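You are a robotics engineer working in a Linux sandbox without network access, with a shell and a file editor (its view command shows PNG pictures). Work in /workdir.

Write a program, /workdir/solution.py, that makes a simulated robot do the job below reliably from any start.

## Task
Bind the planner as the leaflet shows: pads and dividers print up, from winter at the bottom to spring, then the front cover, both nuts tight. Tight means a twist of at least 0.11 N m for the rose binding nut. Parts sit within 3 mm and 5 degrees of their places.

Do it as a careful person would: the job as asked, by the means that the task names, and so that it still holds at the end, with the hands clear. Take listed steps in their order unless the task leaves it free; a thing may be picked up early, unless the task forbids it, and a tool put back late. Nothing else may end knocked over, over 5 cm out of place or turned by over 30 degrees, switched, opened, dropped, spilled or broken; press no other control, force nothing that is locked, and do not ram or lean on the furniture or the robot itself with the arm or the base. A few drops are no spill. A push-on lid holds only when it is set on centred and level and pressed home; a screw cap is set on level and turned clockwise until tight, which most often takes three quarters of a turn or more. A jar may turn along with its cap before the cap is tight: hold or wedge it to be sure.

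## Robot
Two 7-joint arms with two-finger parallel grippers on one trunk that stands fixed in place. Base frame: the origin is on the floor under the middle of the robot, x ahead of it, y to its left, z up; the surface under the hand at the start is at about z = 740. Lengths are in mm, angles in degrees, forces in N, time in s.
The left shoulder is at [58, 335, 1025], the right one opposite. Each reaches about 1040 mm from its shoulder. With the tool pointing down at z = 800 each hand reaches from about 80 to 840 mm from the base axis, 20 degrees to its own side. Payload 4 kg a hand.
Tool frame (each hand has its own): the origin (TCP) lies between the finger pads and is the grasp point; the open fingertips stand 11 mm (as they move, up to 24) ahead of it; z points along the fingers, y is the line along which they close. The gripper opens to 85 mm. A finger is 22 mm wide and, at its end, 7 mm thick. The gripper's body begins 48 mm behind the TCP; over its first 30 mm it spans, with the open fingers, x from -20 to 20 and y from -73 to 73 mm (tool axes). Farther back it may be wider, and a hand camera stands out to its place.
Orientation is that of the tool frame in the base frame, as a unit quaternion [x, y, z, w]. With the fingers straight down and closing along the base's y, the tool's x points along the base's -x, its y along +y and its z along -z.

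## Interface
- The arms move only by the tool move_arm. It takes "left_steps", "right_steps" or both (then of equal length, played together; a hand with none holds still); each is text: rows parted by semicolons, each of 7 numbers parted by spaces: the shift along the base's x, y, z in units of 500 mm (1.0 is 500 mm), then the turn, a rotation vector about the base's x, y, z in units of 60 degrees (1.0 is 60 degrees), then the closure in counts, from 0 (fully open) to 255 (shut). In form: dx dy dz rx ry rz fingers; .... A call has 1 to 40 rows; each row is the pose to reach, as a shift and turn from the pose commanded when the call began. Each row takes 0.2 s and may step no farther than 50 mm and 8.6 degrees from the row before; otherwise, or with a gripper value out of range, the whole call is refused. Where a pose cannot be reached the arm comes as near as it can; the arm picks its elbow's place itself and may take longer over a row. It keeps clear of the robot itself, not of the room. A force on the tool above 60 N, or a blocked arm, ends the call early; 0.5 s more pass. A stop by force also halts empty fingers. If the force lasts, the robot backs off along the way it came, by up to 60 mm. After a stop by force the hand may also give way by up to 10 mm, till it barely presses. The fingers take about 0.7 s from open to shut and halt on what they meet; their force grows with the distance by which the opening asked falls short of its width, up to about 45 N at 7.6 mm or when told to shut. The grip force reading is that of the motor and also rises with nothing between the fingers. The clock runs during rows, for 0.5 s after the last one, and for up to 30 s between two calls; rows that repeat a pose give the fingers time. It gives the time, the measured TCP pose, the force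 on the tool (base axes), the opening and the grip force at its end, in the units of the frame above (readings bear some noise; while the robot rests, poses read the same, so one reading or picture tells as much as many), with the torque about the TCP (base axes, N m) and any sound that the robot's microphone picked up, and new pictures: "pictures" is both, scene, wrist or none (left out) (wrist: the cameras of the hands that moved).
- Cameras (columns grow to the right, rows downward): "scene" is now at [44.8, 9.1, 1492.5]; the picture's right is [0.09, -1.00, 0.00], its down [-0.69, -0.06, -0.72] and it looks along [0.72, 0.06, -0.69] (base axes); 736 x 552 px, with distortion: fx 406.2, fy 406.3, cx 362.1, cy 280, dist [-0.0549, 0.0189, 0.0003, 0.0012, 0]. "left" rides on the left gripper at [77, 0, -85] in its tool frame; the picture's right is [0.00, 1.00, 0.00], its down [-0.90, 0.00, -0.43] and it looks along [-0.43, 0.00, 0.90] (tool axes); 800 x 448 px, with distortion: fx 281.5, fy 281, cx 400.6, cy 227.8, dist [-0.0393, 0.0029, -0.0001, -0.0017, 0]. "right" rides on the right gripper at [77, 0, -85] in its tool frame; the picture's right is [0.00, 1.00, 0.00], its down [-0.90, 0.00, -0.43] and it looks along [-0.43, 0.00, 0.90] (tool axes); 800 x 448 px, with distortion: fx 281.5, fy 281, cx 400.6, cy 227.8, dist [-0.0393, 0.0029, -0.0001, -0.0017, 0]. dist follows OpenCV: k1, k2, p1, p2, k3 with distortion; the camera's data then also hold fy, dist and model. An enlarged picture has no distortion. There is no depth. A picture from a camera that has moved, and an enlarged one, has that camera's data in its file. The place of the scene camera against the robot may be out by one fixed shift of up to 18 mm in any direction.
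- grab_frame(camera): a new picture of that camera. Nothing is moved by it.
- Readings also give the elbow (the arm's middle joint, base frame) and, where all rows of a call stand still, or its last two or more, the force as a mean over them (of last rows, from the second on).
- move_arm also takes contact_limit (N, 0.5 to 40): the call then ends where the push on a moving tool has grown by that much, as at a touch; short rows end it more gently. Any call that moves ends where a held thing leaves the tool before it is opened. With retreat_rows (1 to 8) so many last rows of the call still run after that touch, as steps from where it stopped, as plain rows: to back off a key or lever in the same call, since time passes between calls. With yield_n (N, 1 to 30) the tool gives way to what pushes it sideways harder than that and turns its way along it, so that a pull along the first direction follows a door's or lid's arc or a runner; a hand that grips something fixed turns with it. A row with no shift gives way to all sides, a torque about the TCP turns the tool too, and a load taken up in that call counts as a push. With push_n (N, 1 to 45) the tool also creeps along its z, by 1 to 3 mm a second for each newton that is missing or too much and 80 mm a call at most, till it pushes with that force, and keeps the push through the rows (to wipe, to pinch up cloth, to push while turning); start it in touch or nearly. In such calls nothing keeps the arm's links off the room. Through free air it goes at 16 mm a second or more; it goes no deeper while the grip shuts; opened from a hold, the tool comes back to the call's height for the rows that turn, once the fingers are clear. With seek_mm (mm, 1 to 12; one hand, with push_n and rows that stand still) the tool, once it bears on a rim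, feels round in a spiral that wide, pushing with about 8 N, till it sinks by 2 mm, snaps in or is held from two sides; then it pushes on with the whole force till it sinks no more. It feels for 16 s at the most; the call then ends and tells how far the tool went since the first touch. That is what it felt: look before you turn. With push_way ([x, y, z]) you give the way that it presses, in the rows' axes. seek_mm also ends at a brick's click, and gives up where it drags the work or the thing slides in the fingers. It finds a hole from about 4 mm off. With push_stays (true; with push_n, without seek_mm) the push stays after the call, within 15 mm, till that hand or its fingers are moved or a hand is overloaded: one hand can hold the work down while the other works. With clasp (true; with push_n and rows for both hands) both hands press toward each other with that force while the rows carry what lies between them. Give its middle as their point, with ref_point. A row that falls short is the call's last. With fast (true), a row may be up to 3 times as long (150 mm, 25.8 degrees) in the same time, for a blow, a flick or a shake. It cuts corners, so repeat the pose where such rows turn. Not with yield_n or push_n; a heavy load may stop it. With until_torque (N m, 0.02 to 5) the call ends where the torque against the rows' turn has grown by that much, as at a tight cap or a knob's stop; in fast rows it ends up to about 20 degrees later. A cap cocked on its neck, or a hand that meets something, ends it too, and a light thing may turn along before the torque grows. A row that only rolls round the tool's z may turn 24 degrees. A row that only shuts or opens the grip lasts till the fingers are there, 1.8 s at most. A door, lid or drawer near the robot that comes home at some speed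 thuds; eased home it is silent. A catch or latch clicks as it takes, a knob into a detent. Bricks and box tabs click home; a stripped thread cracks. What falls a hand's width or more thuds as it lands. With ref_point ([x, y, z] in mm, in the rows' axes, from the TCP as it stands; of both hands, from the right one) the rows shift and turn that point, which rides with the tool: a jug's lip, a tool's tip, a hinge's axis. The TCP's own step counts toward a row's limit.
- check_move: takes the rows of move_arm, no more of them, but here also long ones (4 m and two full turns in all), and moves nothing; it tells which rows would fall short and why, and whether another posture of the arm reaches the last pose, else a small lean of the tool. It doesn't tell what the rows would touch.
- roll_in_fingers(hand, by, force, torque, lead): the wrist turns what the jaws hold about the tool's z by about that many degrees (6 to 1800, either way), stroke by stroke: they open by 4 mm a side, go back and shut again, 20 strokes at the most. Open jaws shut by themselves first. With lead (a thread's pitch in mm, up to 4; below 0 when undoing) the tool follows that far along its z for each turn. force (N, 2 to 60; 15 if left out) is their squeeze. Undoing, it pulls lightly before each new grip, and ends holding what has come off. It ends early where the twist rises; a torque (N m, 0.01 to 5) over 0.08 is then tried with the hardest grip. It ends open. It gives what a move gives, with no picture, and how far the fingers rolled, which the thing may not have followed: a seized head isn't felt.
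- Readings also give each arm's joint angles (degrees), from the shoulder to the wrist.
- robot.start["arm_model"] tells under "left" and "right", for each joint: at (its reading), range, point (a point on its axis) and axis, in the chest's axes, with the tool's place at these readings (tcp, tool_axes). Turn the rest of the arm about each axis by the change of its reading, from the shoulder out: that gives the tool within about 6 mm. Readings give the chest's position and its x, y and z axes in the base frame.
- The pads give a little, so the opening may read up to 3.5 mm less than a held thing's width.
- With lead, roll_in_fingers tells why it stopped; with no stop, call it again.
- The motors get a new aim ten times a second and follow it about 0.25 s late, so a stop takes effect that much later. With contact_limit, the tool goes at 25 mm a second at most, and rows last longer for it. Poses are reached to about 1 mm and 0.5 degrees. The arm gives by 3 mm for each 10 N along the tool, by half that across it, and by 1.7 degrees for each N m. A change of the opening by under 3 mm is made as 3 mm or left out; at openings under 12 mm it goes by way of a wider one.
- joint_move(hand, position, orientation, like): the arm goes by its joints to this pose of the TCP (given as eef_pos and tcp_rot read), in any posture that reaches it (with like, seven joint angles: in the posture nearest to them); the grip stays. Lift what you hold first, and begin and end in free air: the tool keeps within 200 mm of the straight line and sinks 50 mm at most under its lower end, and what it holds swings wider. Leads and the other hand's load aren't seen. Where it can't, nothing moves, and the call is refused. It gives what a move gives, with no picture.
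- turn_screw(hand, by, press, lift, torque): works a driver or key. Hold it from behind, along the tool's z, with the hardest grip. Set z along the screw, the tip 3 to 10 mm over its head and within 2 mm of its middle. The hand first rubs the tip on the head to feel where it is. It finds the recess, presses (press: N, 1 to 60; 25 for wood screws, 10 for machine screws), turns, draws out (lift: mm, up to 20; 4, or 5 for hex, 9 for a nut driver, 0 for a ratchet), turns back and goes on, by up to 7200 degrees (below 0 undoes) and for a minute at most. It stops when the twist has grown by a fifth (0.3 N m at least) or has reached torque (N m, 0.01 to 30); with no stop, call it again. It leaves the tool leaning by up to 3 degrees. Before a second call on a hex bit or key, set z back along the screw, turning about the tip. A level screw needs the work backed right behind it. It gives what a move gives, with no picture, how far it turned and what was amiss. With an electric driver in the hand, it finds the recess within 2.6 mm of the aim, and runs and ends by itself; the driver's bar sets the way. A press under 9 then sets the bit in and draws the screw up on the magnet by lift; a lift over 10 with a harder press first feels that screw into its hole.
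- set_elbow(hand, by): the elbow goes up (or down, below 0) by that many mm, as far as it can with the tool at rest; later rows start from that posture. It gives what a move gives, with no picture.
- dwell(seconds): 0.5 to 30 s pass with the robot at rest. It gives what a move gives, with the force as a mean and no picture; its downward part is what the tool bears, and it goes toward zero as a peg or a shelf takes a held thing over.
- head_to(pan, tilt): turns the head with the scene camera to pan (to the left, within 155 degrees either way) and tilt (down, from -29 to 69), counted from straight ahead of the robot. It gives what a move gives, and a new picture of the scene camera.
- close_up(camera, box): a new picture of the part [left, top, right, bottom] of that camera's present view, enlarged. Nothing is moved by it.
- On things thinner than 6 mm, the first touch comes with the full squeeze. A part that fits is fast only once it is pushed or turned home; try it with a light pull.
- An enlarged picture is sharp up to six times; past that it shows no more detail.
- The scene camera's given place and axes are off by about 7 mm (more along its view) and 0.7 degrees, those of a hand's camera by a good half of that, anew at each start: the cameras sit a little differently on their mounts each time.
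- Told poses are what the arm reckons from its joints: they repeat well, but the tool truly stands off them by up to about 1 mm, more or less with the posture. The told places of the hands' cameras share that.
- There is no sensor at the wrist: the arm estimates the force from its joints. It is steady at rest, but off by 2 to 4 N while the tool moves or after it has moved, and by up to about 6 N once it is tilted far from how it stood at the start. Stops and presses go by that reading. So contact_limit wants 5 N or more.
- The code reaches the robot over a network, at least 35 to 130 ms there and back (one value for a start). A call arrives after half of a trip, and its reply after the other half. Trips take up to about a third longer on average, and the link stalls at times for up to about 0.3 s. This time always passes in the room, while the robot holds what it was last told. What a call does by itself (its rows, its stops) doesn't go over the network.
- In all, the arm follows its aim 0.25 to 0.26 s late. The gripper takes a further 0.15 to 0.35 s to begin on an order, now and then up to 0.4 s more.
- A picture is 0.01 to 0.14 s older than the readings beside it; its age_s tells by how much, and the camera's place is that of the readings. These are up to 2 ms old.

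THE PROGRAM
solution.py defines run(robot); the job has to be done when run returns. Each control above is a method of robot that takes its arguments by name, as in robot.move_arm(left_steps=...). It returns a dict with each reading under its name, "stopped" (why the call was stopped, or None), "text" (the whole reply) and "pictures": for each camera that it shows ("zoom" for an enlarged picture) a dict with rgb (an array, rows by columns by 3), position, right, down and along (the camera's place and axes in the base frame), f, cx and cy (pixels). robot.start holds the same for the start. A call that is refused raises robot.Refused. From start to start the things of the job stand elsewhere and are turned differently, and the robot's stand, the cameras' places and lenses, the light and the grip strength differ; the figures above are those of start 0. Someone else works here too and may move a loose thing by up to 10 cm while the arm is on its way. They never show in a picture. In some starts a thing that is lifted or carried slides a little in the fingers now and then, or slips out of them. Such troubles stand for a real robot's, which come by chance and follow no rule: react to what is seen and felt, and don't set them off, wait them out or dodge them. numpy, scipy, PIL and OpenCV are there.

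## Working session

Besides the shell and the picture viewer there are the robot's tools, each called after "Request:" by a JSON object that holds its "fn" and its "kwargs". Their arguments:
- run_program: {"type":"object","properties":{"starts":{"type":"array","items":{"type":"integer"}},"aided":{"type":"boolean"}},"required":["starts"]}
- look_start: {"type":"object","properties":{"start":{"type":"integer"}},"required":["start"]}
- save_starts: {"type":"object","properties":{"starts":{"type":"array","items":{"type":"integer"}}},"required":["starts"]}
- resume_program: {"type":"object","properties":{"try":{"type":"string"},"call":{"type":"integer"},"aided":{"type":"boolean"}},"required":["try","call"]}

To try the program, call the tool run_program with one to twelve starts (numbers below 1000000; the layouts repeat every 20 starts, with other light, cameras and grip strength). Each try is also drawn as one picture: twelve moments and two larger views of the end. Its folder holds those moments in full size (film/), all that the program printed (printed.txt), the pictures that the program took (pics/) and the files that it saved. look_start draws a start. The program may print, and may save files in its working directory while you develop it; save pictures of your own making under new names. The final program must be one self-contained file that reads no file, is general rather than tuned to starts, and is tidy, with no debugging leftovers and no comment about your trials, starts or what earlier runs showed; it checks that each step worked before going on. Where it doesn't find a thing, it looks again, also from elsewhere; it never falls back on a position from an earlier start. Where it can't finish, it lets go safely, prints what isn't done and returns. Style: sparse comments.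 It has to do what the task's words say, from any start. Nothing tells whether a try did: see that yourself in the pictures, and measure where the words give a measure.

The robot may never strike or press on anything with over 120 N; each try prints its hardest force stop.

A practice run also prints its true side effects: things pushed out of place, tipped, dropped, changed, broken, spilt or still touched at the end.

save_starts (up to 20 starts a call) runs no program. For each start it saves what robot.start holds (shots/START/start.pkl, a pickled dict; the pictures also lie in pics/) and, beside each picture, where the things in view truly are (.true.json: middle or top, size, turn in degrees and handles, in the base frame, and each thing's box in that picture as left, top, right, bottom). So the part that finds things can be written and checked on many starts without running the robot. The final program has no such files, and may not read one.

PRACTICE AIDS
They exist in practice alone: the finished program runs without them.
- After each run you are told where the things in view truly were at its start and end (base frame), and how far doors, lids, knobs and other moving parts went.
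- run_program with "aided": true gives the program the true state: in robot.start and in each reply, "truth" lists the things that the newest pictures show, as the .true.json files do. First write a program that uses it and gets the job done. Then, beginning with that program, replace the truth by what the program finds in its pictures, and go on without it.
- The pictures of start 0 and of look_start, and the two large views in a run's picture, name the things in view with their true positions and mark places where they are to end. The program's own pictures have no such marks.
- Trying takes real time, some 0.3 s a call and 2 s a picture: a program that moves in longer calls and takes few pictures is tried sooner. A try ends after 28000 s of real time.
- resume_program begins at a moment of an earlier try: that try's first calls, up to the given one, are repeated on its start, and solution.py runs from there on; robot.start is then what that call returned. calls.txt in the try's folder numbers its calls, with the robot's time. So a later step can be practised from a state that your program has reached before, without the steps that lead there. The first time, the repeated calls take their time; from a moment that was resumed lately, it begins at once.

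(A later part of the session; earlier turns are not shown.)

```bash
cd /workdir; sed -n 1100,1660p dev/sol.py
```

```text
    def line_up(self, arm, watcher, sheet, hold):
        """Centres the holes just above the tips; gives the hold as measured."""
        tips = self.tips[watcher]
        goal = np.r_[tips.mean(0)[:2], POST_TOP + 4 + sheet.thick / 2]
        for attempt in range(6):
            self.check_hold(arm, sheet.thick, sheet.name)
            axes = arm.axes @ hold[1]
            a, b, face = axes[:, 1], -axes[:, 0], sheet.thick / 2 * axes[:, 2]
            view = watcher.zoom(self.post(0) - 20 * X, 105)
            holes = find_holes(view, arm.at + arm.axes @ hold[0] + face, a, b)
            if holes is None:
                arm.shift(np.array([-6, 4 * (-1) ** attempt, 0]), settle=1)
                continue
            middle = holes.mean(0)
            if not shows_print(view, middle, a, b):
                raise Retry("the %s shows no print" % sheet.name)
            skew = bearing(holes[1] - holes[0]) - bearing(tips[1] - tips[0])
            axes = turn(axes[:, 2], skew - bearing(b) + self.jig_yaw + 90) @ axes
            hold = arm.axes.T @ (middle - face - arm.at), arm.axes.T @ axes
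            centred = np.linalg.norm(level(holes - tips), axis=1).max() < 0.7 + 0.15 * attempt
            if centred and middle[2] < goal[2] + face[2] + 4:
                return hold
            arm.go(self.sheet_pose(sheet, hold, goal), step=10, settle=1)
        if holes is None:
            raise Retry("the holes of the %s were not found" % sheet.name)
        return hold

    # ------------------------------------------------------------ a sheet that has slipped from the fingers

    def recover_sheet(self, sheet):
        """Slides the sheet until it can be gripped, passes it from hand to hand as needed, and places it."""
        last, stalls = np.zeros(3), 0
        for attempt in range(10):
            middle, axes = self.locate_sheet(sheet)
            last, stalls = middle, (stalls + 1) * (np.linalg.norm(middle - last) < 6)
            if self.has_dropped_home(sheet, middle, axes):
                return self.bound.append(sheet)
            near_tabs = clearance(plane(middle, *axes.T[:2], 75, 52, 6), [self.tab_box()]) < 6
            if self.tab_pressed and not near_tabs:
                # A load on a tab can lever the top sheet off the posts, so that one is seen to first.
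                self.tab_pressed, self.strays[sheet] = False, sheet_box(sheet, middle, axes)
                return self.bound.pop()
            grip = self.plan_face_grip(sheet, middle, axes, 3 if axes[2, 2] > 0.6 and stalls < 3 else -4)
            if grip is None:
                self.tab_pressed |= near_tabs and len(self.bound) > 1
                self.drag_sheet(sheet, middle, axes, stalls)
                continue
            arm, hold = grip.arm, self.lift_sheet(sheet, middle, self.read_sheet(sheet, middle, axes), grip)
            self.tab_pressed = False
            while not ready_to_thread(arm, sheet, hold):
                arm, hold = self.hand_over(sheet, arm, hold)
            return self.place_sheet(sheet, arm, hold)
        raise Retry("the %s could not be taken up" % sheet.name)

    def has_dropped_home(self, sheet, middle, axes):
        seat = np.r_[self.jig[:2], self.stack_top + sheet.thick / 2]
        if np.linalg.norm(middle - seat) > 4.5 or axes[2, 2] < 0.998:
            return False
        watcher = self.arms[int(self.jig[1] < 0)]
        self.watch_posts(watcher)
        home = self.lies_on_stack(sheet, watcher)
        self.withdraw(watcher)
        return home

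    def locate_sheet(self, sheet):
        """Looks over the table; gives the sheet's middle and its axes, with z up and x along its long edges."""
        twins = [rack.box_of(other) for rack in self.racks for other in rack.slots
                 if other.colour == sheet.colour and other not in self.lifted]
        self.strays.pop(sheet, None)
        twins += self.strays.values()
        low, high = np.r_[self.edge - 30, self.jig[1] - 480, TABLE - 2], self.jig + (110, 480, 110)
        views = []
        for spots in (((45, 0), (165, 150), (65, 320)), ((130, -60), (110, 230), (150, 380))):
            for arm in self.arms:
                views += [self.overview(arm, self.jig[1] + arm.side * out, self.edge + x) for x, out in spots]
                self.withdraw(arm)
            score, middle, axes = find_stray(views, sheet, low, high, twins, self.jig_boxes(), 2)
            if score > 0.35:
                break
        else:
            rack = self.rack_of(sheet)
            low, high = np.r_[rack.centre[:2] - (160, 200), low[2]], np.r_[rack.centre[:2] + (90, 200), high[2]]
            near = [view for view in views if abs(view.at[1] - rack.centre[1]) < 220]
            in_rack = find_stray(near, sheet, low, high, twins + self.jig_boxes(), self.jig_boxes(), 0.5)
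            if in_rack[0] > score or self.on_stack(middle):
                score, middle, axes = in_rack
            if score < 0.12:
                raise Stuck("the %s is not on the table" % sheet.name)
        self.loose_nuts = [foot for score, foot in find_nuts(views, TABLE) if self.edge < foot[0] < self.jig[0]][:2]
        axes = frame(axes[:, 2] * np.sign(axes[2, 2]), axes[:, 1])
        if (middle + outline(sheet)[0] @ axes.T)[:, 2].max() < TABLE + sheet.thick + 6:
            return np.r_[middle[:2], TABLE + sheet.thick / 2], turn(Z, bearing(axes[:, 0]))
        return middle - sheet.thick / 2 * axes[2, 2] * axes[:, 2], axes

    def read_sheet(self, sheet, middle, axes):
        """The same axes, turned so that y points to the holes and z out of the printed face.

        With its holes out of sight the sheet is taken to stand as it did in its rack; lining it up checks that.
        """
        for aside in (0, 70, -70, -400):
            spot = middle + 300 * level(axes[:, 2]) + aside * Y * (-1 if axes[1, 2] < 0 else 1)
            arm = self.arms[int(spot[1] < self.jig[1])]
            self.overview(arm, np.clip(spot[1], self.jig[1] - 380, self.jig[1] + 380), np.clip(spot[0], 540, 700))
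            view = arm.zoom(middle, 190)
            self.withdraw(arm)
            up = axes[:, 2] * np.sign((view.at - middle) @ axes[:, 2])
            for a in (axes[:, 1], -axes[:, 1]):
                expected = middle + POST_AHEAD * a + sheet.thick / 2 * up
                holes, sight = find_holes(view, expected, a, np.cross(up, a)), unit(view.at - expected)
                if holes is not None and np.linalg.norm(np.cross(holes.mean(0) - expected, sight)) < 8:
                    return frame(up if shows_print(view, expected, a, np.cross(up, a)) else -up, a)
        racked = self.rack_of(sheet).sheet_axes()
        return frame(*(axes[:, k] * np.sign(axes[:, k] @ racked[:, k]) for k in (2, 1)))

    def face_grips(self, sheet, middle, axes):
        """Grips on the sheet's faces, each with a mark for how far it is from a plain one.

        A dipped hand reaches under the sheet with its lower finger, which lifts the edge as it closes.
        """
        half = np.array([sheet.length, sheet.depth, 0]) / 2
        stances = [(skew, 0, opening) for skew in (0, -22, 22, -45, 45) for opening in (LOOSE, 18)]
        stances += [(0, dip, 16) for dip in (7, 11, 15) if axes[2, 2] > 0.9]
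        for (edge, normal), (skew, dip, opening), side, shallow in product(
                zip(*outline(sheet, count=5)), stances, (-1, 1), (0, 7)):
            way = turn(Z, skew) @ -normal
            point = edge + (3 + shallow * (1 - dip / 30) - abs(skew) / 9) * normal
            if np.any(np.abs(point + 14 * way - shallow * normal)[:2] > half[:2] - 7):
                continue
            span = 2 * abs(normal @ half)
            pivot, swing = middle + axes @ (edge - span * normal), turn(axes @ np.cross(Z, way), dip)
            at, tool = pivot + swing @ (middle + axes @ point - pivot), swing @ axes @ frame(way, side * Z)
            opening += 2 * (span + TAB * (sheet in DIVIDERS)) * np.sin(np.radians(dip))
            for arm in self.arms if opening < 84 and tool[2, 2] < 0.3 else ():
                odd = np.linalg.norm(np.cross(point, way)) / 12 + shallow / 2 + dip / 10 + (side != arm.side)
                yield Grip(arm, at, tool, opening, pivot, swing), odd

    def plan_face_grip(self, sheet, middle, axes, least_room):
        """The best grip on the sheet's faces that has room and is in reach, or None."""
        table = Box(np.r_[self.edge + 500, 0, TABLE - 100], np.eye(3), np.array([500, 2000, 100]))
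        boxes, options = self.obstacles() + [self.tab_box(), table, sheet_box(sheet, middle, axes)], []
        for grip, odd in self.face_grips(sheet, middle, axes):
            arm, at, tool = grip[:3]
            wrist = at - WRIST * tool[:, 2]
            across = abs(wrapped(bearing(tool[:, 2]) - arm.facing(at))) * np.linalg.norm(tool[:2, 2])
            roll, outward = abs(wrapped(twist(tool) - arm.facing(at))), arm.side * arm.facing(wrist)
            if across > 60 or roll > 140 or outward > 14 or abs(wrist[1] - self.jig[1]) > 430:
                continue
            approach = at + np.array([0 * Z, -20 * tool[:, 2], -45 * tool[:, 2], 50 * Z - 45 * tool[:, 2]])
            closing = np.array([hand_points(grip.opening * share) for share in (1, 0.7, 0.4, 0.1)]) @ tool.T
            room = min(clearance(approach[:, None] + closing[0], boxes), clearance(at + closing, boxes[:-1]))
            if room > least_room and arm.reaches(at, tool):
                cramped = max(0, 340 - np.linalg.norm(level(wrist))) + 4 * max(0, outward + 5)
                options.append((min(room, 9) - odd - cramped / 12 - across / 30 - roll / 90, grip))
        for _, grip in sorted(options, key=lambda option: -option[0])[:40]:
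            if grip.arm.can_follow(self.way_to_grip(sheet, middle, axes, grip) + [(grip.at, grip.tool)]):
                return grip
        return None

    def way_from_grip(self, sheet, middle, axes, grip):
        """Poses that lift the gripped sheet clear and let it hang over the free table."""
        arm, at, tool = grip[:3]
        held, centre = tool.T @ (middle - at), self.front(950)
        out, ahead, turned = arm.facing(centre), centre, tool
        if tool[2, 2] > -0.7:
            turned = turn(Z, out - bearing(tool[:, 2])) @ tool
            ahead = centre + max(0, 720 - np.linalg.norm(level(centre - arm.shoulder))) * heading(out)
        load = np.r_[hand_points(10) @ tool.T, middle - at + outline(sheet)[0] @ axes.T]
        for rise in range(90, 230, 20):
            up, ahead_at = at + rise * Z, ahead - turned @ held
            ahead_at[2] = max(ahead_at[2], up[2] - 20)
            if clearance(np.linspace(up, ahead_at, 12)[:, None] + load, self.obstacles()) > 15:
                break
        down = arm.hanging(centre + 70 * Z, twist(turned), 10)
        return [(up, tool), (ahead_at, turned), (centre - down @ held, down)]

    def way_to_grip(self, sheet, middle, axes, grip):
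        (up, tool), ahead, hung = self.way_from_grip(sheet, middle, axes, grip)
        return [hung, ahead, (up - 45 * level(tool[:, 2]), tool), (grip.at - 45 * tool[:, 2], tool)]

    def lift_sheet(self, sheet, middle, axes, grip):
        arm = grip.arm
        arm.opening = grip.opening
        arm.steer(*self.way_to_grip(sheet, middle, axes, grip))
        if arm.feel(grip.at, grip.tool) and np.linalg.norm(arm.at - grip.at) > 6:
            raise Retry("the fingers met something beside the %s" % sheet.name)
        arm.play([(grip.at, grip.tool, opening) for opening in np.arange(grip.opening, 12, -7)])
        self.pinch(arm, sheet)
        hold = holding((grip.pivot + grip.swing @ (middle - grip.pivot), grip.swing @ axes), (arm.at, arm.axes))
        up, ahead, hung = self.way_from_grip(sheet, middle, axes, grip)
        arm.steer(up, ahead)
        arm.raise_elbow()
        arm.steer(hung)
        self.check_hold(arm, sheet.thick, sheet.name)
        return hold

    def hand_over(self, sheet, giver, hold):
        """Passes the sheet to the other hand, which takes the edge opposite the holes if that is free."""
        taker = self.other(giver)
        given = POST_AHEAD * Y - hold[1].T @ hold[0], hold[1].T
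        for way in (Y, X, -X, -Y):
            taken = face_grip(sheet, way, taker.side)
            angle = wrapped(bearing(way) - bearing(given[1][:, 2]))
            hands = [at + hand_points(AJAR) @ axes.T for at, axes in (given, taken)]
            if abs(angle) > 60 and cdist(*hands).min() > 20:
                break
        pointing = turn(X, -giver.side * abs(angle) / 2) @ -Z
        axes = frame(giver.side * np.sign(angle) * X, pointing) @ frame(Z, unit(level(given[1][:, 2]))).T
        middle = self.front(np.interp(abs(angle), (90, 180), (900, 980)))
        (at, tool), (to, other_tool) = ((middle + axes @ at, axes @ tool) for at, tool in (given, taken))
        between = giver.hanging(middle + 70 * Z, (twist(giver.axes) + twist(tool)) / 2)
        giver.steer((middle + 20 * Z + between @ given[1].T @ given[0], between), (at, tool))
        self.check_hold(giver, sheet.thick, sheet.name)
        taker.opening = AJAR
        taker.steer(*((to - back * other_tool[:, 2], other_tool) for back in (90, 35)))
        if taker.feel(to, other_tool) and np.linalg.norm(taker.at - to) > 3:
            raise Retry("the hands did not meet on the %s" % sheet.name)
        self.pinch(taker, sheet)
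        giver.grip(AJAR)
        giver.steer((at - 90 * tool[:, 2], tool))
        self.withdraw(giver)
        return taker, holding((np.zeros(3), np.eye(3)), taken)

    def drag_risk(self, rim, normals, shift):
        """How hard a sheet with that rim would run into things, or sweep a nut off the table."""
        boxes, swept = self.obstacles(), rim + np.linspace(0, 1, 17)[:, None, None] * shift
        risk = 3 * max(0, min(0, clearance(rim, boxes)) - clearance(swept, boxes) - 2)
        for foot in self.loose_nuts:
            near = np.linalg.norm(level(swept - foot), axis=2) < NUT_RADIUS + 4
            hits = np.any(near & (swept[..., 2] < foot[2] + NUT_HEIGHT) & (normals @ shift > 0), 1)
            if hits.any():
                pushed = (1 - np.argmax(hits) / 16) * shift
                lost = foot[0] + pushed[0] < min(foot[0], self.edge + 35)
                risk += np.linalg.norm(pushed) / 6 + 100 * lost + 2 * max(0, 25 - clearance(foot + pushed + Z, boxes))
        return risk

    def plan_drag(self, sheet, middle, axes, stalls):
        """The shift that makes the sheet overhang the stack or the table, or takes it off what it leans on."""
        if self.on_stack(middle) and stalls < 4:
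            return level(self.jig - (45 + 2 * stalls) * heading(self.jig_yaw) - middle)
        goal, flat = self.edge + 16, lies_flat(middle, axes)
        rim, normals = (part @ axes.T for part in outline(sheet))
        lying = np.c_[rim[:, :2], np.full(len(rim), TABLE + 2)]
        nearest = goal if flat else min(middle[0] + 1, self.edge + 65)
        best, plan = np.inf, None
        for way in map(heading, range(0, 360, 15)):
< truncated lines 246-280 >
        """Slides the sheet under the shut fingertips; after drags that stalled, it tries other ways and spots."""
        shift = self.plan_drag(sheet, middle, axes, stalls)
        spot = self.drag_spot(sheet, middle, axes, shift, stalls) + sheet.thick / 2 * Z
        hand, options = hand_points(0), []
        boxes = self.obstacles() + [sheet_box(sheet, middle, axes)]
        for arm, swing in product(self.arms, range(-90, 91, 30)):
            farthest = max(spot, spot + shift, key=lambda place: np.linalg.norm(place - arm.shoulder))
            tool = arm.hanging(farthest + 70 * Z, arm.facing(spot) + swing)
            at = spot - FINGERTIP * tool[:, 2]
            room = min(clearance(at + hand[hand[:, 2] < -20] @ tool.T, boxes),
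                       clearance(np.linspace(at, at + shift, 8)[:, None] + hand[hand[:, 2] < 0] @ tool.T, boxes[:-1]))
            strain = np.linalg.norm(at - arm.shoulder) / 100 + max(map(arm.overreach, (at[1], at[1] + shift[1])))
            options.append((min(room, 20) - abs(swing) / 30 - strain, arm, at, tool))
        _, arm, at, tool = max(options, key=lambda option: option[0])
        arm.opening = SHUT
        arm.go((np.r_[at[:2], max(at[2] + 60, 930)], tool), (at + 25 * Z, tool), settle=2)
        arm.feel(at - 8 * Z, tool, limit=6)
        rows = arm.path([(arm.at, tool)] * 3 + [(arm.at + shift, tool)], 4 if lies_flat(middle, axes) else 2)
        arm.play(rows, push_n=10, push_way=[0, 0, -1])
        arm.shift(40 * Z, step=15)
        self.withdraw(arm)

    # ------------------------------------------------------------ nuts

    def room(self, points, foot):
        """Least distance of the points from whatever stands round a nut at `foot`."""
        nuts = [block(nut, 0, 11, 11, nut[2] + 20) for nut in self.loose_nuts if np.linalg.norm(nut - foot) > 15]
        return clearance(points, [box for box in self.obstacles() + nuts if TABLE + box.half[2] > foot[2] + 2])

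    def plan_grip(self, arm, foot, leans, yaws=None):
        """The roomiest grip on a nut at `foot`, as (clearance, lean, yaw, back), or None."""
        points, facing = hand_points(LOOSE), arm.facing(foot)
        best, plan = -np.inf, None
        for lean in leans:
            span = 40 if lean > 20 else 90
            for yaw in facing + np.arange(-span, span + 1, 10) if yaws is None else yaws:
                for back in (2.5,) if lean > 20 else (7, 11, 16):
                    at, axes = nut_grip(foot, lean, yaw, back)
                    if abs(yaw - facing) > span or not (arm.reaches(at, axes) and arm.reaches(at + 60 * Z, axes)):
                        continue
                    room = self.room(at + points @ axes.T, foot)
                    merit = min(room, 9) - abs(yaw - facing) / 30 - abs(back - 11) / 10
                    if merit > best:
                        best, plan = merit, (room, lean, yaw, back)
        return plan

    def free_spot(self, arm, lean):
        """A clear place on the table where the arm can let go of a nut at that lean, and the yaw for it."""
        best, found = 3.0, None
        for x in self.edge + np.array([65, 90, 115]):
            for y in self.jig[1] + np.arange(-150, 151, 30):
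                foot = np.array([x, y, TABLE])
                room = self.room(foot[None] + 5 * Z, foot - 20 * Z)
                plan = self.plan_grip(arm, foot, [lean], arm.facing(foot) + np.array([0, -30, 30, -60, 60]))
                if plan and plan[0] > 3 and min(room, 90) - abs(y - self.jig[1]) / 20 > best:
                    best, found = min(room, 90) - abs(y - self.jig[1]) / 20, (foot, plan[2])
        return found

    def stroke(self, arm):
        """The lean at which the arm can swing round its post, and the yaws where a stroke begins and ends."""
        post = self.post(arm.side)
        facing = arm.facing(post)
        for half in (42, 34, 26):
            for lean in range(30, 47):
                if arm.reaches(*nut_grip(post + 4 * Z, lean, facing + half)):
                    return lean, facing + half, facing - half
        raise Stuck("the %s post is out of reach" % arm.name)

    def search_nuts(self, arm):
        """Places where a loose nut seems to lie, the likeliest first."""
        for x, offsets in ((600, (90, -20)), (680, (300, 160)), (680, (-220, -100))):
            viewer = arm if offsets[0] > 0 else self.other(arm)
            views = [self.overview(viewer, self.jig[1] + arm.side * out, x) for out in offsets]
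            if viewer is not arm:
                self.withdraw(viewer)
            spots = []
            for floor in (TABLE, self.stack_top):
                for score, foot in find_nuts(views, floor):
                    local = np.abs((foot - self.jig) @ turn(Z, self.jig_yaw))
                    on_jig = local[0] < 70 and local[1] < 93
                    on_post = min(np.linalg.norm(level(foot - self.post(side))) for side in (-1, 1)) < 10
                    if on_jig == (floor > TABLE) and not on_post and self.edge < foot[0] < self.jig[0] + 70:
                        spots.append((score, foot))
            spots.sort(key=lambda spot: -spot[0])
            self.loose_nuts = [foot for score, foot in spots if score > 0.7][:2]
            yield from sorted(self.loose_nuts, key=lambda foot: -arm.side * foot[1])
            yield from [foot for score, foot in spots if score <= 0.7][:2]

    def inspect_nut(self, arm, foot):
        """Looks straight down on the place; gives the nut with the way its bore faces, or None."""
        for attempt in range(3):
            yaw = arm.facing(foot)
            above = np.r_[foot[:2], max(foot[2] + 215, self.stack_top + 150)]
            arm.aim(above - 10 * heading(yaw), leaning(36, yaw))
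            near = [spot for score, spot in find_nuts([arm.look()], foot[2])
                    if np.linalg.norm(spot - foot) < (125 if score > 0.75 else 15) and spot[0] > self.edge]
            if not near:
                return None
            seen = min(near, key=lambda spot: np.linalg.norm(spot - foot))
            moved, foot = np.linalg.norm(seen - foot) > 15, seen
            if not moved:
                break
        view = arm.zoom(foot + 10 * Z, 48)
        face = find_nut_face(view, foot + NUT_HEIGHT * Z, 8)
        if face is not None:
            floor = face[2] - NUT_HEIGHT if face[2] > foot[2] + NUT_HEIGHT + 5 else foot[2]
            return Nut(np.r_[face[:2], floor], Z if shows_bore(view, face, X, Y) else -Z)
        found = find_nut_on_edge(view, foot + NUT_RADIUS * Z)
        if found is None:
            return None
        middle, axis = found
        axis = axis * np.sign(axis @ heading(yaw))
        arm.aim(above - 100 * axis, leaning(36, (yaw + bearing(axis)) / 2))
        near_face = middle - NUT_HEIGHT / 2 * axis
        toward = shows_bore(arm.zoom(near_face, 48), near_face, np.cross(Z, axis), Z)
        return Nut(middle - NUT_RADIUS * Z, -axis if toward else axis)

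    def pick_nut(self, arm, foot, plan):
        at, axes = nut_grip(foot, *plan[1:])
        arm.opening = LOOSE
        arm.go((np.r_[at[:2], max(at[2] + 60, self.stack_top + 35)], axes), (at + 22 * Z, axes), settle=1)
        if arm.feel(at, axes, limit=7) and arm.at[2] > at[2] + 2:
            raise Retry("the fingers met something above the nut")
        arm.grip(SHUT)
        if not self.holds(arm, 2 * NUT_RADIUS):
            arm.grip(LOOSE)
            raise Retry("the fingers did not close on the nut")

    def lift_nut(self, arm):
        arm.go((np.r_[arm.at[:2], self.stack_top + 48], arm.axes), step=20)
        self.check_hold(arm, 2 * NUT_RADIUS, "nut")

    def rearrange_nut(self, first, nut):
        """Sets a nut down on a clear spot, tipped toward lying on its bore where it does not yet."""
        on_edge = abs(nut.bore[2]) < 0.5
        for tip in ((60, 0) if on_edge else (74, 0) if nut.bore[2] > 0 else (0,)):
            for arm in (first, self.other(first)):
                yaws, way = None, 1
                if on_edge:
                    way = np.sign(nut.bore @ heading(arm.facing(nut.foot)))
                    yaws = [bearing(way * nut.bore)]
                plan = self.plan_grip(arm, nut.foot, [50 if way > 0 else -10] if tip else [0, 10, 20, 35], yaws)
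                spot = plan and plan[0] > 0 and self.free_spot(arm, plan[1] - way * tip)
                if spot:
                    if arm is not first:
                        self.withdraw(first)
                    self.move_nut(arm, nut, plan, leaning(plan[1] - way * tip, spot[1]), spot[0])
                    if arm is not first:
                        self.withdraw(arm)
                    return spot[0]
        raise Retry("there is no room to take the nut")

    def move_nut(self, arm, nut, plan, axes, spot):
        self.pick_nut(arm, nut.foot, plan)

        def half_height(bore):
            return NUT_HEIGHT / 2 * abs(bore[2]) + NUT_RADIUS * np.linalg.norm(level(bore))

        held = arm.axes.T @ (nut.foot + half_height(nut.bore) * Z - arm.at)
        height = max(half_height(axes @ arm.axes.T @ nut.bore), -((hand_points(23) - held) @ axes[2]).min())
        at = spot + (height + 1.5) * Z - axes @ held
        self.lift_nut(arm)
        arm.go((np.r_[at[:2], arm.at[2]], axes), (at + 12 * Z, axes), step=30)
        self.check_hold(arm, 2 * NUT_RADIUS, "nut")
        arm.feel(at, axes, limit=6)
        arm.grip(28.0)
        arm.grip(LOOSE)
        arm.shift(60 * Z, step=20)

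    def fetch_nut(self, arm, lean):
        """Takes a nut that lies on its bore, at the lean that the post needs."""
        for foot in self.search_nuts(arm):
            for attempt in range(6):
                nut = self.inspect_nut(arm, foot)
                if nut is None:
                    break
                self.loose_nuts = [other for other in self.loose_nuts if np.linalg.norm(other - nut.foot) > 15]
                plan = self.plan_grip(arm, nut.foot, [lean]) if nut.bore[2] < -0.5 else None
                if plan and plan[0] > 2.5:
                    self.pick_nut(arm, nut.foot, plan)
                    return nut
                foot = self.rearrange_nut(arm, nut)
        raise Retry("no loose nut was found")

    def fit_nut(self, arm):
        if arm not in self.capped:
            self.capped[arm] = self.mount_nut(arm)
        self.tighten_nut(arm, self.capped[arm])

    def mount_nut(self, arm):
        """Sets a nut on the arm's post and keeps hold of it; gives the post's tip."""
        lean, start, _ = self.stroke(arm)
        nut = self.fetch_nut(arm, lean)
        held = arm.axes.T @ (nut.foot + NUT_HEIGHT * Z - arm.at)
        self.lift_nut(arm)
        axes, ahead, tip = leaning(lean, start), heading(start), self.post(arm.side)
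        for attempt in range(4):
            beside = tip - 23 * ahead + (NUT_HEIGHT + 7) * Z - axes @ held
            arm.go((beside + 12 * Z, axes), (beside, axes), step=30, settle=2)
            self.check_hold(arm, 2 * NUT_RADIUS, "nut")
            view = arm.zoom(tip - 15 * ahead + 10 * Z, 50)
            face, seen = find_nut_face(view, arm.at + arm.axes @ held, 9), find_tip(view, self.post(arm.side))
            if face is None or seen is None:
                continue
            held, tip = arm.axes.T @ (face - arm.at), seen
            for height in (4, 2.5):
                arm.go((tip + (NUT_HEIGHT + height) * Z - axes @ held, axes), step=10, settle=1)
            arm.shift(-7 * Z, step=1.5, settle=1)
            self.check_hold(arm, 2 * NUT_RADIUS, "nut")
            face = find_nut_face(arm.zoom(tip + 10 * Z, 40), arm.at + arm.axes @ held, 6)
            if face is not None and np.linalg.norm(level(face - tip)) < 1.0 and face[2] < POST_TOP + NUT_HEIGHT + 1:
                return tip
            arm.shift(10 * Z, step=5)
        self.set_nut_aside(arm, lean, held)
        raise Retry("the nut did not go onto the post")

    def set_nut_aside(self, arm, lean, held):
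        spot = self.free_spot(arm, lean)
        if spot:
            axes = leaning(lean, spot[1])
            at = spot[0] + (NUT_HEIGHT + 8) * Z - axes @ held
            arm.go((np.r_[at[:2], arm.at[2] + 10], axes), (at, axes), step=30)

    def nut_level(self, arm, tip, guess):
        """Height of the underside of the nut on that post."""
        for half_width in (40, 60):
            face = find_nut_face(arm.zoom(tip, half_width), np.r_[tip[:2], guess + NUT_HEIGHT], 5)
            if face is not None and np.linalg.norm(level(face - tip)) < 3:
                return face[2] - NUT_HEIGHT
        del self.capped[arm]
        raise Retry("the %s nut is not on its post" % arm.name)

    def tighten_nut(self, arm, tip):
        """Turns the nut clockwise in strokes until it is down and stays put under the full grip."""
        lean, start, end = self.stroke(arm)
        yaws = np.linspace(start, end, 12)
        seat, foot, levels = self.stack_top, POST_TOP - 2, []

        def row(yaw, height, opening):
            return (*nut_grip(np.r_[tip[:2], max(height, seat + 0.5)], lean, yaw), opening)

        if arm.opening != SHUT:
            at, axes, arm.opening = row(start, foot, LOOSE)
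            arm.go((at + 40 * Z, axes), (at + 15 * Z, axes), settle=2)
            foot = self.nut_level(arm, tip, foot)
            arm.feel(*row(start, foot, LOOSE)[:2])
        for count in range(80):
            braced = arm.opening == SHUT
            at, axes = arm.commanded if braced else row(start, foot, SHUT)[:2]
            grip = [] if braced else [(at, axes, LOOSE), (at, axes, SHUT)]
            press = 2.5 * (foot > POST_TOP - 3 and not braced)
            spins = [turn(Z, yaw - start) for yaw in yaws[1:]]
            if arm.play(grip + [(tip + spin @ (at - tip) - press * Z, spin @ axes, SHUT) for spin in spins], braced):
                raise Retry("a stroke on the %s nut was stopped" % arm.name)
            gripped = self.holds(arm, 2 * NUT_RADIUS)
            foot -= THREAD_PITCH * (start - end) / 360
            back = [(*arm.commanded, LOOSE)] + [row(yaw, foot, LOOSE) for yaw in yaws[-2::-1]]
            if arm.play(back + back[-1:], braced=True):
                raise Retry("the fingers caught on the %s nut" % arm.name)
            if count % 4 == 0 or not gripped:
                foot = self.nut_level(arm, tip, max(foot, seat))
                if not gripped:
                    raise Retry("the fingers did not close on the %s nut" % arm.name)
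                levels.append(foot)
                if len(levels) > 2 and levels[-3] - foot < (start - end) / 100 and foot < seat + 2.5:
                    arm.shift(45 * Z, step=15)
                    return self.withdraw(arm)
        raise Stuck("the %s nut does not come down" % arm.name)


def run(robot):
    job = Job(robot)
    try:
        job.work()
        print("The planner is bound.")
    except Stuck as trouble:
        with suppress(Stuck):
            job.clear_hands()
        print("Stopped: %s. Not done: %s." % (trouble, ", ".join(job.to_do)))
```

```bash
cd /workdir; cat dev/dbg.py dev/e10.py dev/logs.py; ls runs/020_start14/pics | tail -30
```

```text
# ======== development logging
import time as _time, traceback as _tb
np.set_printoptions(precision=2, suppress=True, linewidth=250)
_N = [0]
def _short(v):
    if isinstance(v, (tuple, list)) and not hasattr(v, "_fields"): return "(" + ", ".join(_short(x) for x in list(v)[:5]) + ")"
    if isinstance(v, dict): return "{..}"
    if isinstance(v, (float, np.floating)): return "%.2f" % v
    if isinstance(v, Grip): return "%s at %s z %s y %s open %.0f dip %.0f" % (v.arm.name, v.at, v.tool[:, 2], v.tool[:, 1], v.opening, np.linalg.norm(turn_between(np.eye(3), v.swing)))
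    if isinstance(v, Sheet): return v.name
    if isinstance(v, Arm): return v.name
    if isinstance(v, np.ndarray): return str(v).replace("\n", "")
    if isinstance(v, (Job, Rack, View)): return "-"
    return str(v)
def _wrap(f, name, before=False):
    def g(*a, **k):
        if before: print("##", name, _short(a[1:]))
        r = f(*a, **k)
        if not before or r is not None: print("   =", name, _short(r))
        return r
    return g
for _n in "find_jig calibrate find_slots find_edge find_holes find_tip sheet_rise shows_print find_nuts find_nut_face shows_bore find_nut_on_edge find_stray find_table_edge".split():
    globals()[_n] = _wrap(globals()[_n], _n)
for _n in "survey bind mount_nut tighten_nut nut_level inspect_nut pick_nut rearrange_nut clear_hands refind_rack free_spot has_dropped_home in_slot read_sheet plan_face_grip lift_sheet hand_over plan_drag drag_spot".split():
    if hasattr(Job, _n): setattr(Job, _n, _wrap(getattr(Job, _n), _n, _n != "nut_level"))
class _Robot:
    def __init__(s, r): s._r = r; s.start = r.start; s.Refused = r.Refused
    def __getattr__(s, n):
        f = getattr(s._r, n)
        def g(**k):
            try: r = f(**k)
            except s.Refused as e: print("REFUSED", n, e); raise
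            _N[0] += 1
            h = k.get("hand") or ("left" if "left_steps" in k else "right" if "right_steps" in k else None)
            if n == "check_move": print("%3d check" % _N[0], h, r["text"][:200].replace("\n", " "))
            elif h:
                g_ = lambda key: np.array(r[h + "_" + key])
                print("%3d t=%.1f %s %s p%s e%.0f q%s F%s T%s w%.1f g%.0f %s" % (_N[0], r["clock"], n[:4], h[0], g_("eef_pos"), g_("elbow")[1], g_("joint angles").round().astype(int), g_("wrist_force"), g_("ft_torque"), g_("gripper_width"), g_("finger_force"), "STOP " + r["stopped"] if r["stopped"] else ""))
                for line in r["text"].splitlines():
                    if any(w in line for w in ("heard", "sound", "crack", "thud", "click")): print("   SOUND", line)
            else: print("%3d pic %s %s" % (_N[0], n, k.get("camera")))
            s.truth = r.get("truth") or getattr(s, "__dict__").get("truth")
            if isinstance(s.truth, dict): s.truth = s.truth["things"]
            return r
        return g
_calibrate = calibrate
def calibrate(views, eyes, *a):
    r = _calibrate(views, eyes, *a)
    print("EYES", [(e.mount.round(3).tolist(), e.gain.round(3).tolist()) for e in eyes]); return r
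_run = run
def run(robot): _run(_Robot(robot))

_finish = _run
def run(robot):
    try: _finish(_Robot(robot))
    finally: print(" " * 2500)


def arm_drop(job, robot, plan):
    """plan: sheet index -> row of the carry at which the fingers open, or (dx, dy, dz) off the posts' tips"""
    carry = Job.carry_sheet
    def carry_sheet(self, sheet, arm, hold):
        row = plan.pop(ORDER.index(sheet), None)
        if row is None: return carry(self, sheet, arm, hold)
        if isinstance(row, tuple):
            carry(self, sheet, arm, hold)
            arm.go(self.sheet_pose(sheet, hold, self.post(0) + np.array(row, float)), settle=1)
            print("## DROP", sheet.name, "over the posts", row)
            arm.grip(sheet.thick + 9)
            arm.play([(arm.at - 48 * arm.axes[:, 2], arm.axes, arm.opening)] * 2)
            raise Retry("dropped on purpose")
        play, left = arm.play, [row]
        def cut(rows, *a, **k):
            n = left[0]; left[0] -= len(rows)
            if n >= len(rows): return play(rows, *a, **k)
            print("## DROP", sheet.name, "row", row, "at", rows[n][0])
            play(rows[:n] + [(p, r, 30) for p, r, _ in rows[n:n + 3]])
            raise Retry("dropped on purpose")
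        arm.play = cut
        try: carry(self, sheet, arm, hold)
        finally: arm.play = play
    Job.carry_sheet = carry_sheet
    locate = Job.locate_sheet
    def locate_sheet(self, sheet):
        r = locate(self, sheet)
        name = 'planner front cover' if sheet is FRONT_COVER else sheet.colour + (' page pad' if sheet in PADS else ' tab divider')
        print("## located t=%.0f" % max(a.reply["clock"] for a in self.arms), r[0], "tilt %.0f yaw %.0f" % (np.degrees(np.arccos(min(1, r[1][2, 2]))), bearing(r[1][:, 0]) % 180), "nuts", self.loose_nuts,
              "TRUTH", [(t["centre"], t["yaw"], t["tilt"]) for t in robot.truth or [] if t["name"] in (name, "rose binding nut")])
        return r
    Job.locate_sheet = locate_sheet
def run(robot):
    robot = _Robot(robot)
    job = Job(robot)
    bind = Job.locate_sheet
    def capped(self, sheet):
        if max(a.reply["clock"] for a in self.arms) > LIMIT: raise Stuck("test time is up")
        return bind(self, sheet)
    Job.locate_sheet = capped
    rng = np.random.default_rng(int(abs(robot.start["left_eef_pos"][0] * 10)) + SEED)
    def chance():
        if rng.random() < OVER: return tuple(rng.normal(0, 4, 2).round(1)) + (int(rng.integers(5, 17)),)
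        return int(rng.integers(*ROWS))
    arm_drop(job, robot, dict(PLAN) or {int(k): chance() for k in rng.permutation(COUNT)[:DROPS]})
    try:
        job.persist(job.survey)
        while len(job.bound) < COUNT:
            job.persist(job.bind, ORDER[len(job.bound)])
        for arm in job.arms if COUNT == 9 and NUTS else ():
            job.persist(job.fit_nut, arm, tries=12)
        print("## ALL DONE")
    except Stuck as e:
        print("Stopped:", e)
    finally: print(" " * 2500)
OVER, ROWS, DROPS, NUTS = 0.3, (0, 36), 3, False
import json, glob, re, numpy as np
from PIL import Image
import sol
def load(path, eye):
    d=json.load(open(path.replace('.png','.json'))); d['rgb']=np.array(Image.open(path).convert('RGB'))
    v=sol.View(d, eye); v.path=path; return v
def eyes(run):
    line=[l for l in open(run+'/printed.txt') if l.startswith('EYES')][-1]
    out={}
    for name,(m,g) in zip(('left','right'),eval(line[5:])):
        e=sol.Eye(); e.mount=np.array(m); e.gain=np.array(g,np.float32); out[name]=e
    return out
def nums(s): return np.array([float(x) for x in re.findall(r'-?\d+\.?\d*(?:e-?\d+)?',s)])
def events(run):
    """yields (picture path, camera, following result lines, section)"""
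    files=sorted((f for f in glob.glob(run+'/pics/*.png') if not f.split('/')[-1].startswith('000')), key=lambda f:int(f.split('/')[-1].split('_')[0]))
    out=[]; sec=''; k=0
    for l in open(run+'/printed.txt'):
        if l.startswith('## bind') or l.startswith('## mount') or l.startswith('## drop'): sec=l.strip()
        m=re.match(r'\s*\d+ pic (\w+) (\w+)',l)
        if m and m.group(1) in('close_up','grab_frame'):
            out.append([files[k],m.group(2),[],sec]); k+=1
        elif l.startswith('   =') and out: out[-1][2].append(l.strip())
    return out
def jig(run):
    return nums([l for l in open(run+'/printed.txt') if '= calibrate' in l][-1])[:3]
135_left.json
135_left.png
138_left.json
138_left.png
146_zoom.json
146_zoom.png
149_left.json
149_left.png
152_left.json
152_left.png
154_left.json
154_left.png
157_right.json
157_right.png
159_right.json
159_right.png
162_right.json
162_right.png
165_left.json
165_left.png
167_left.json
167_left.png
170_left.json
170_left.png
173_right.json
173_right.png
175_right.json
175_right.png
177_right.json
177_right.png
```

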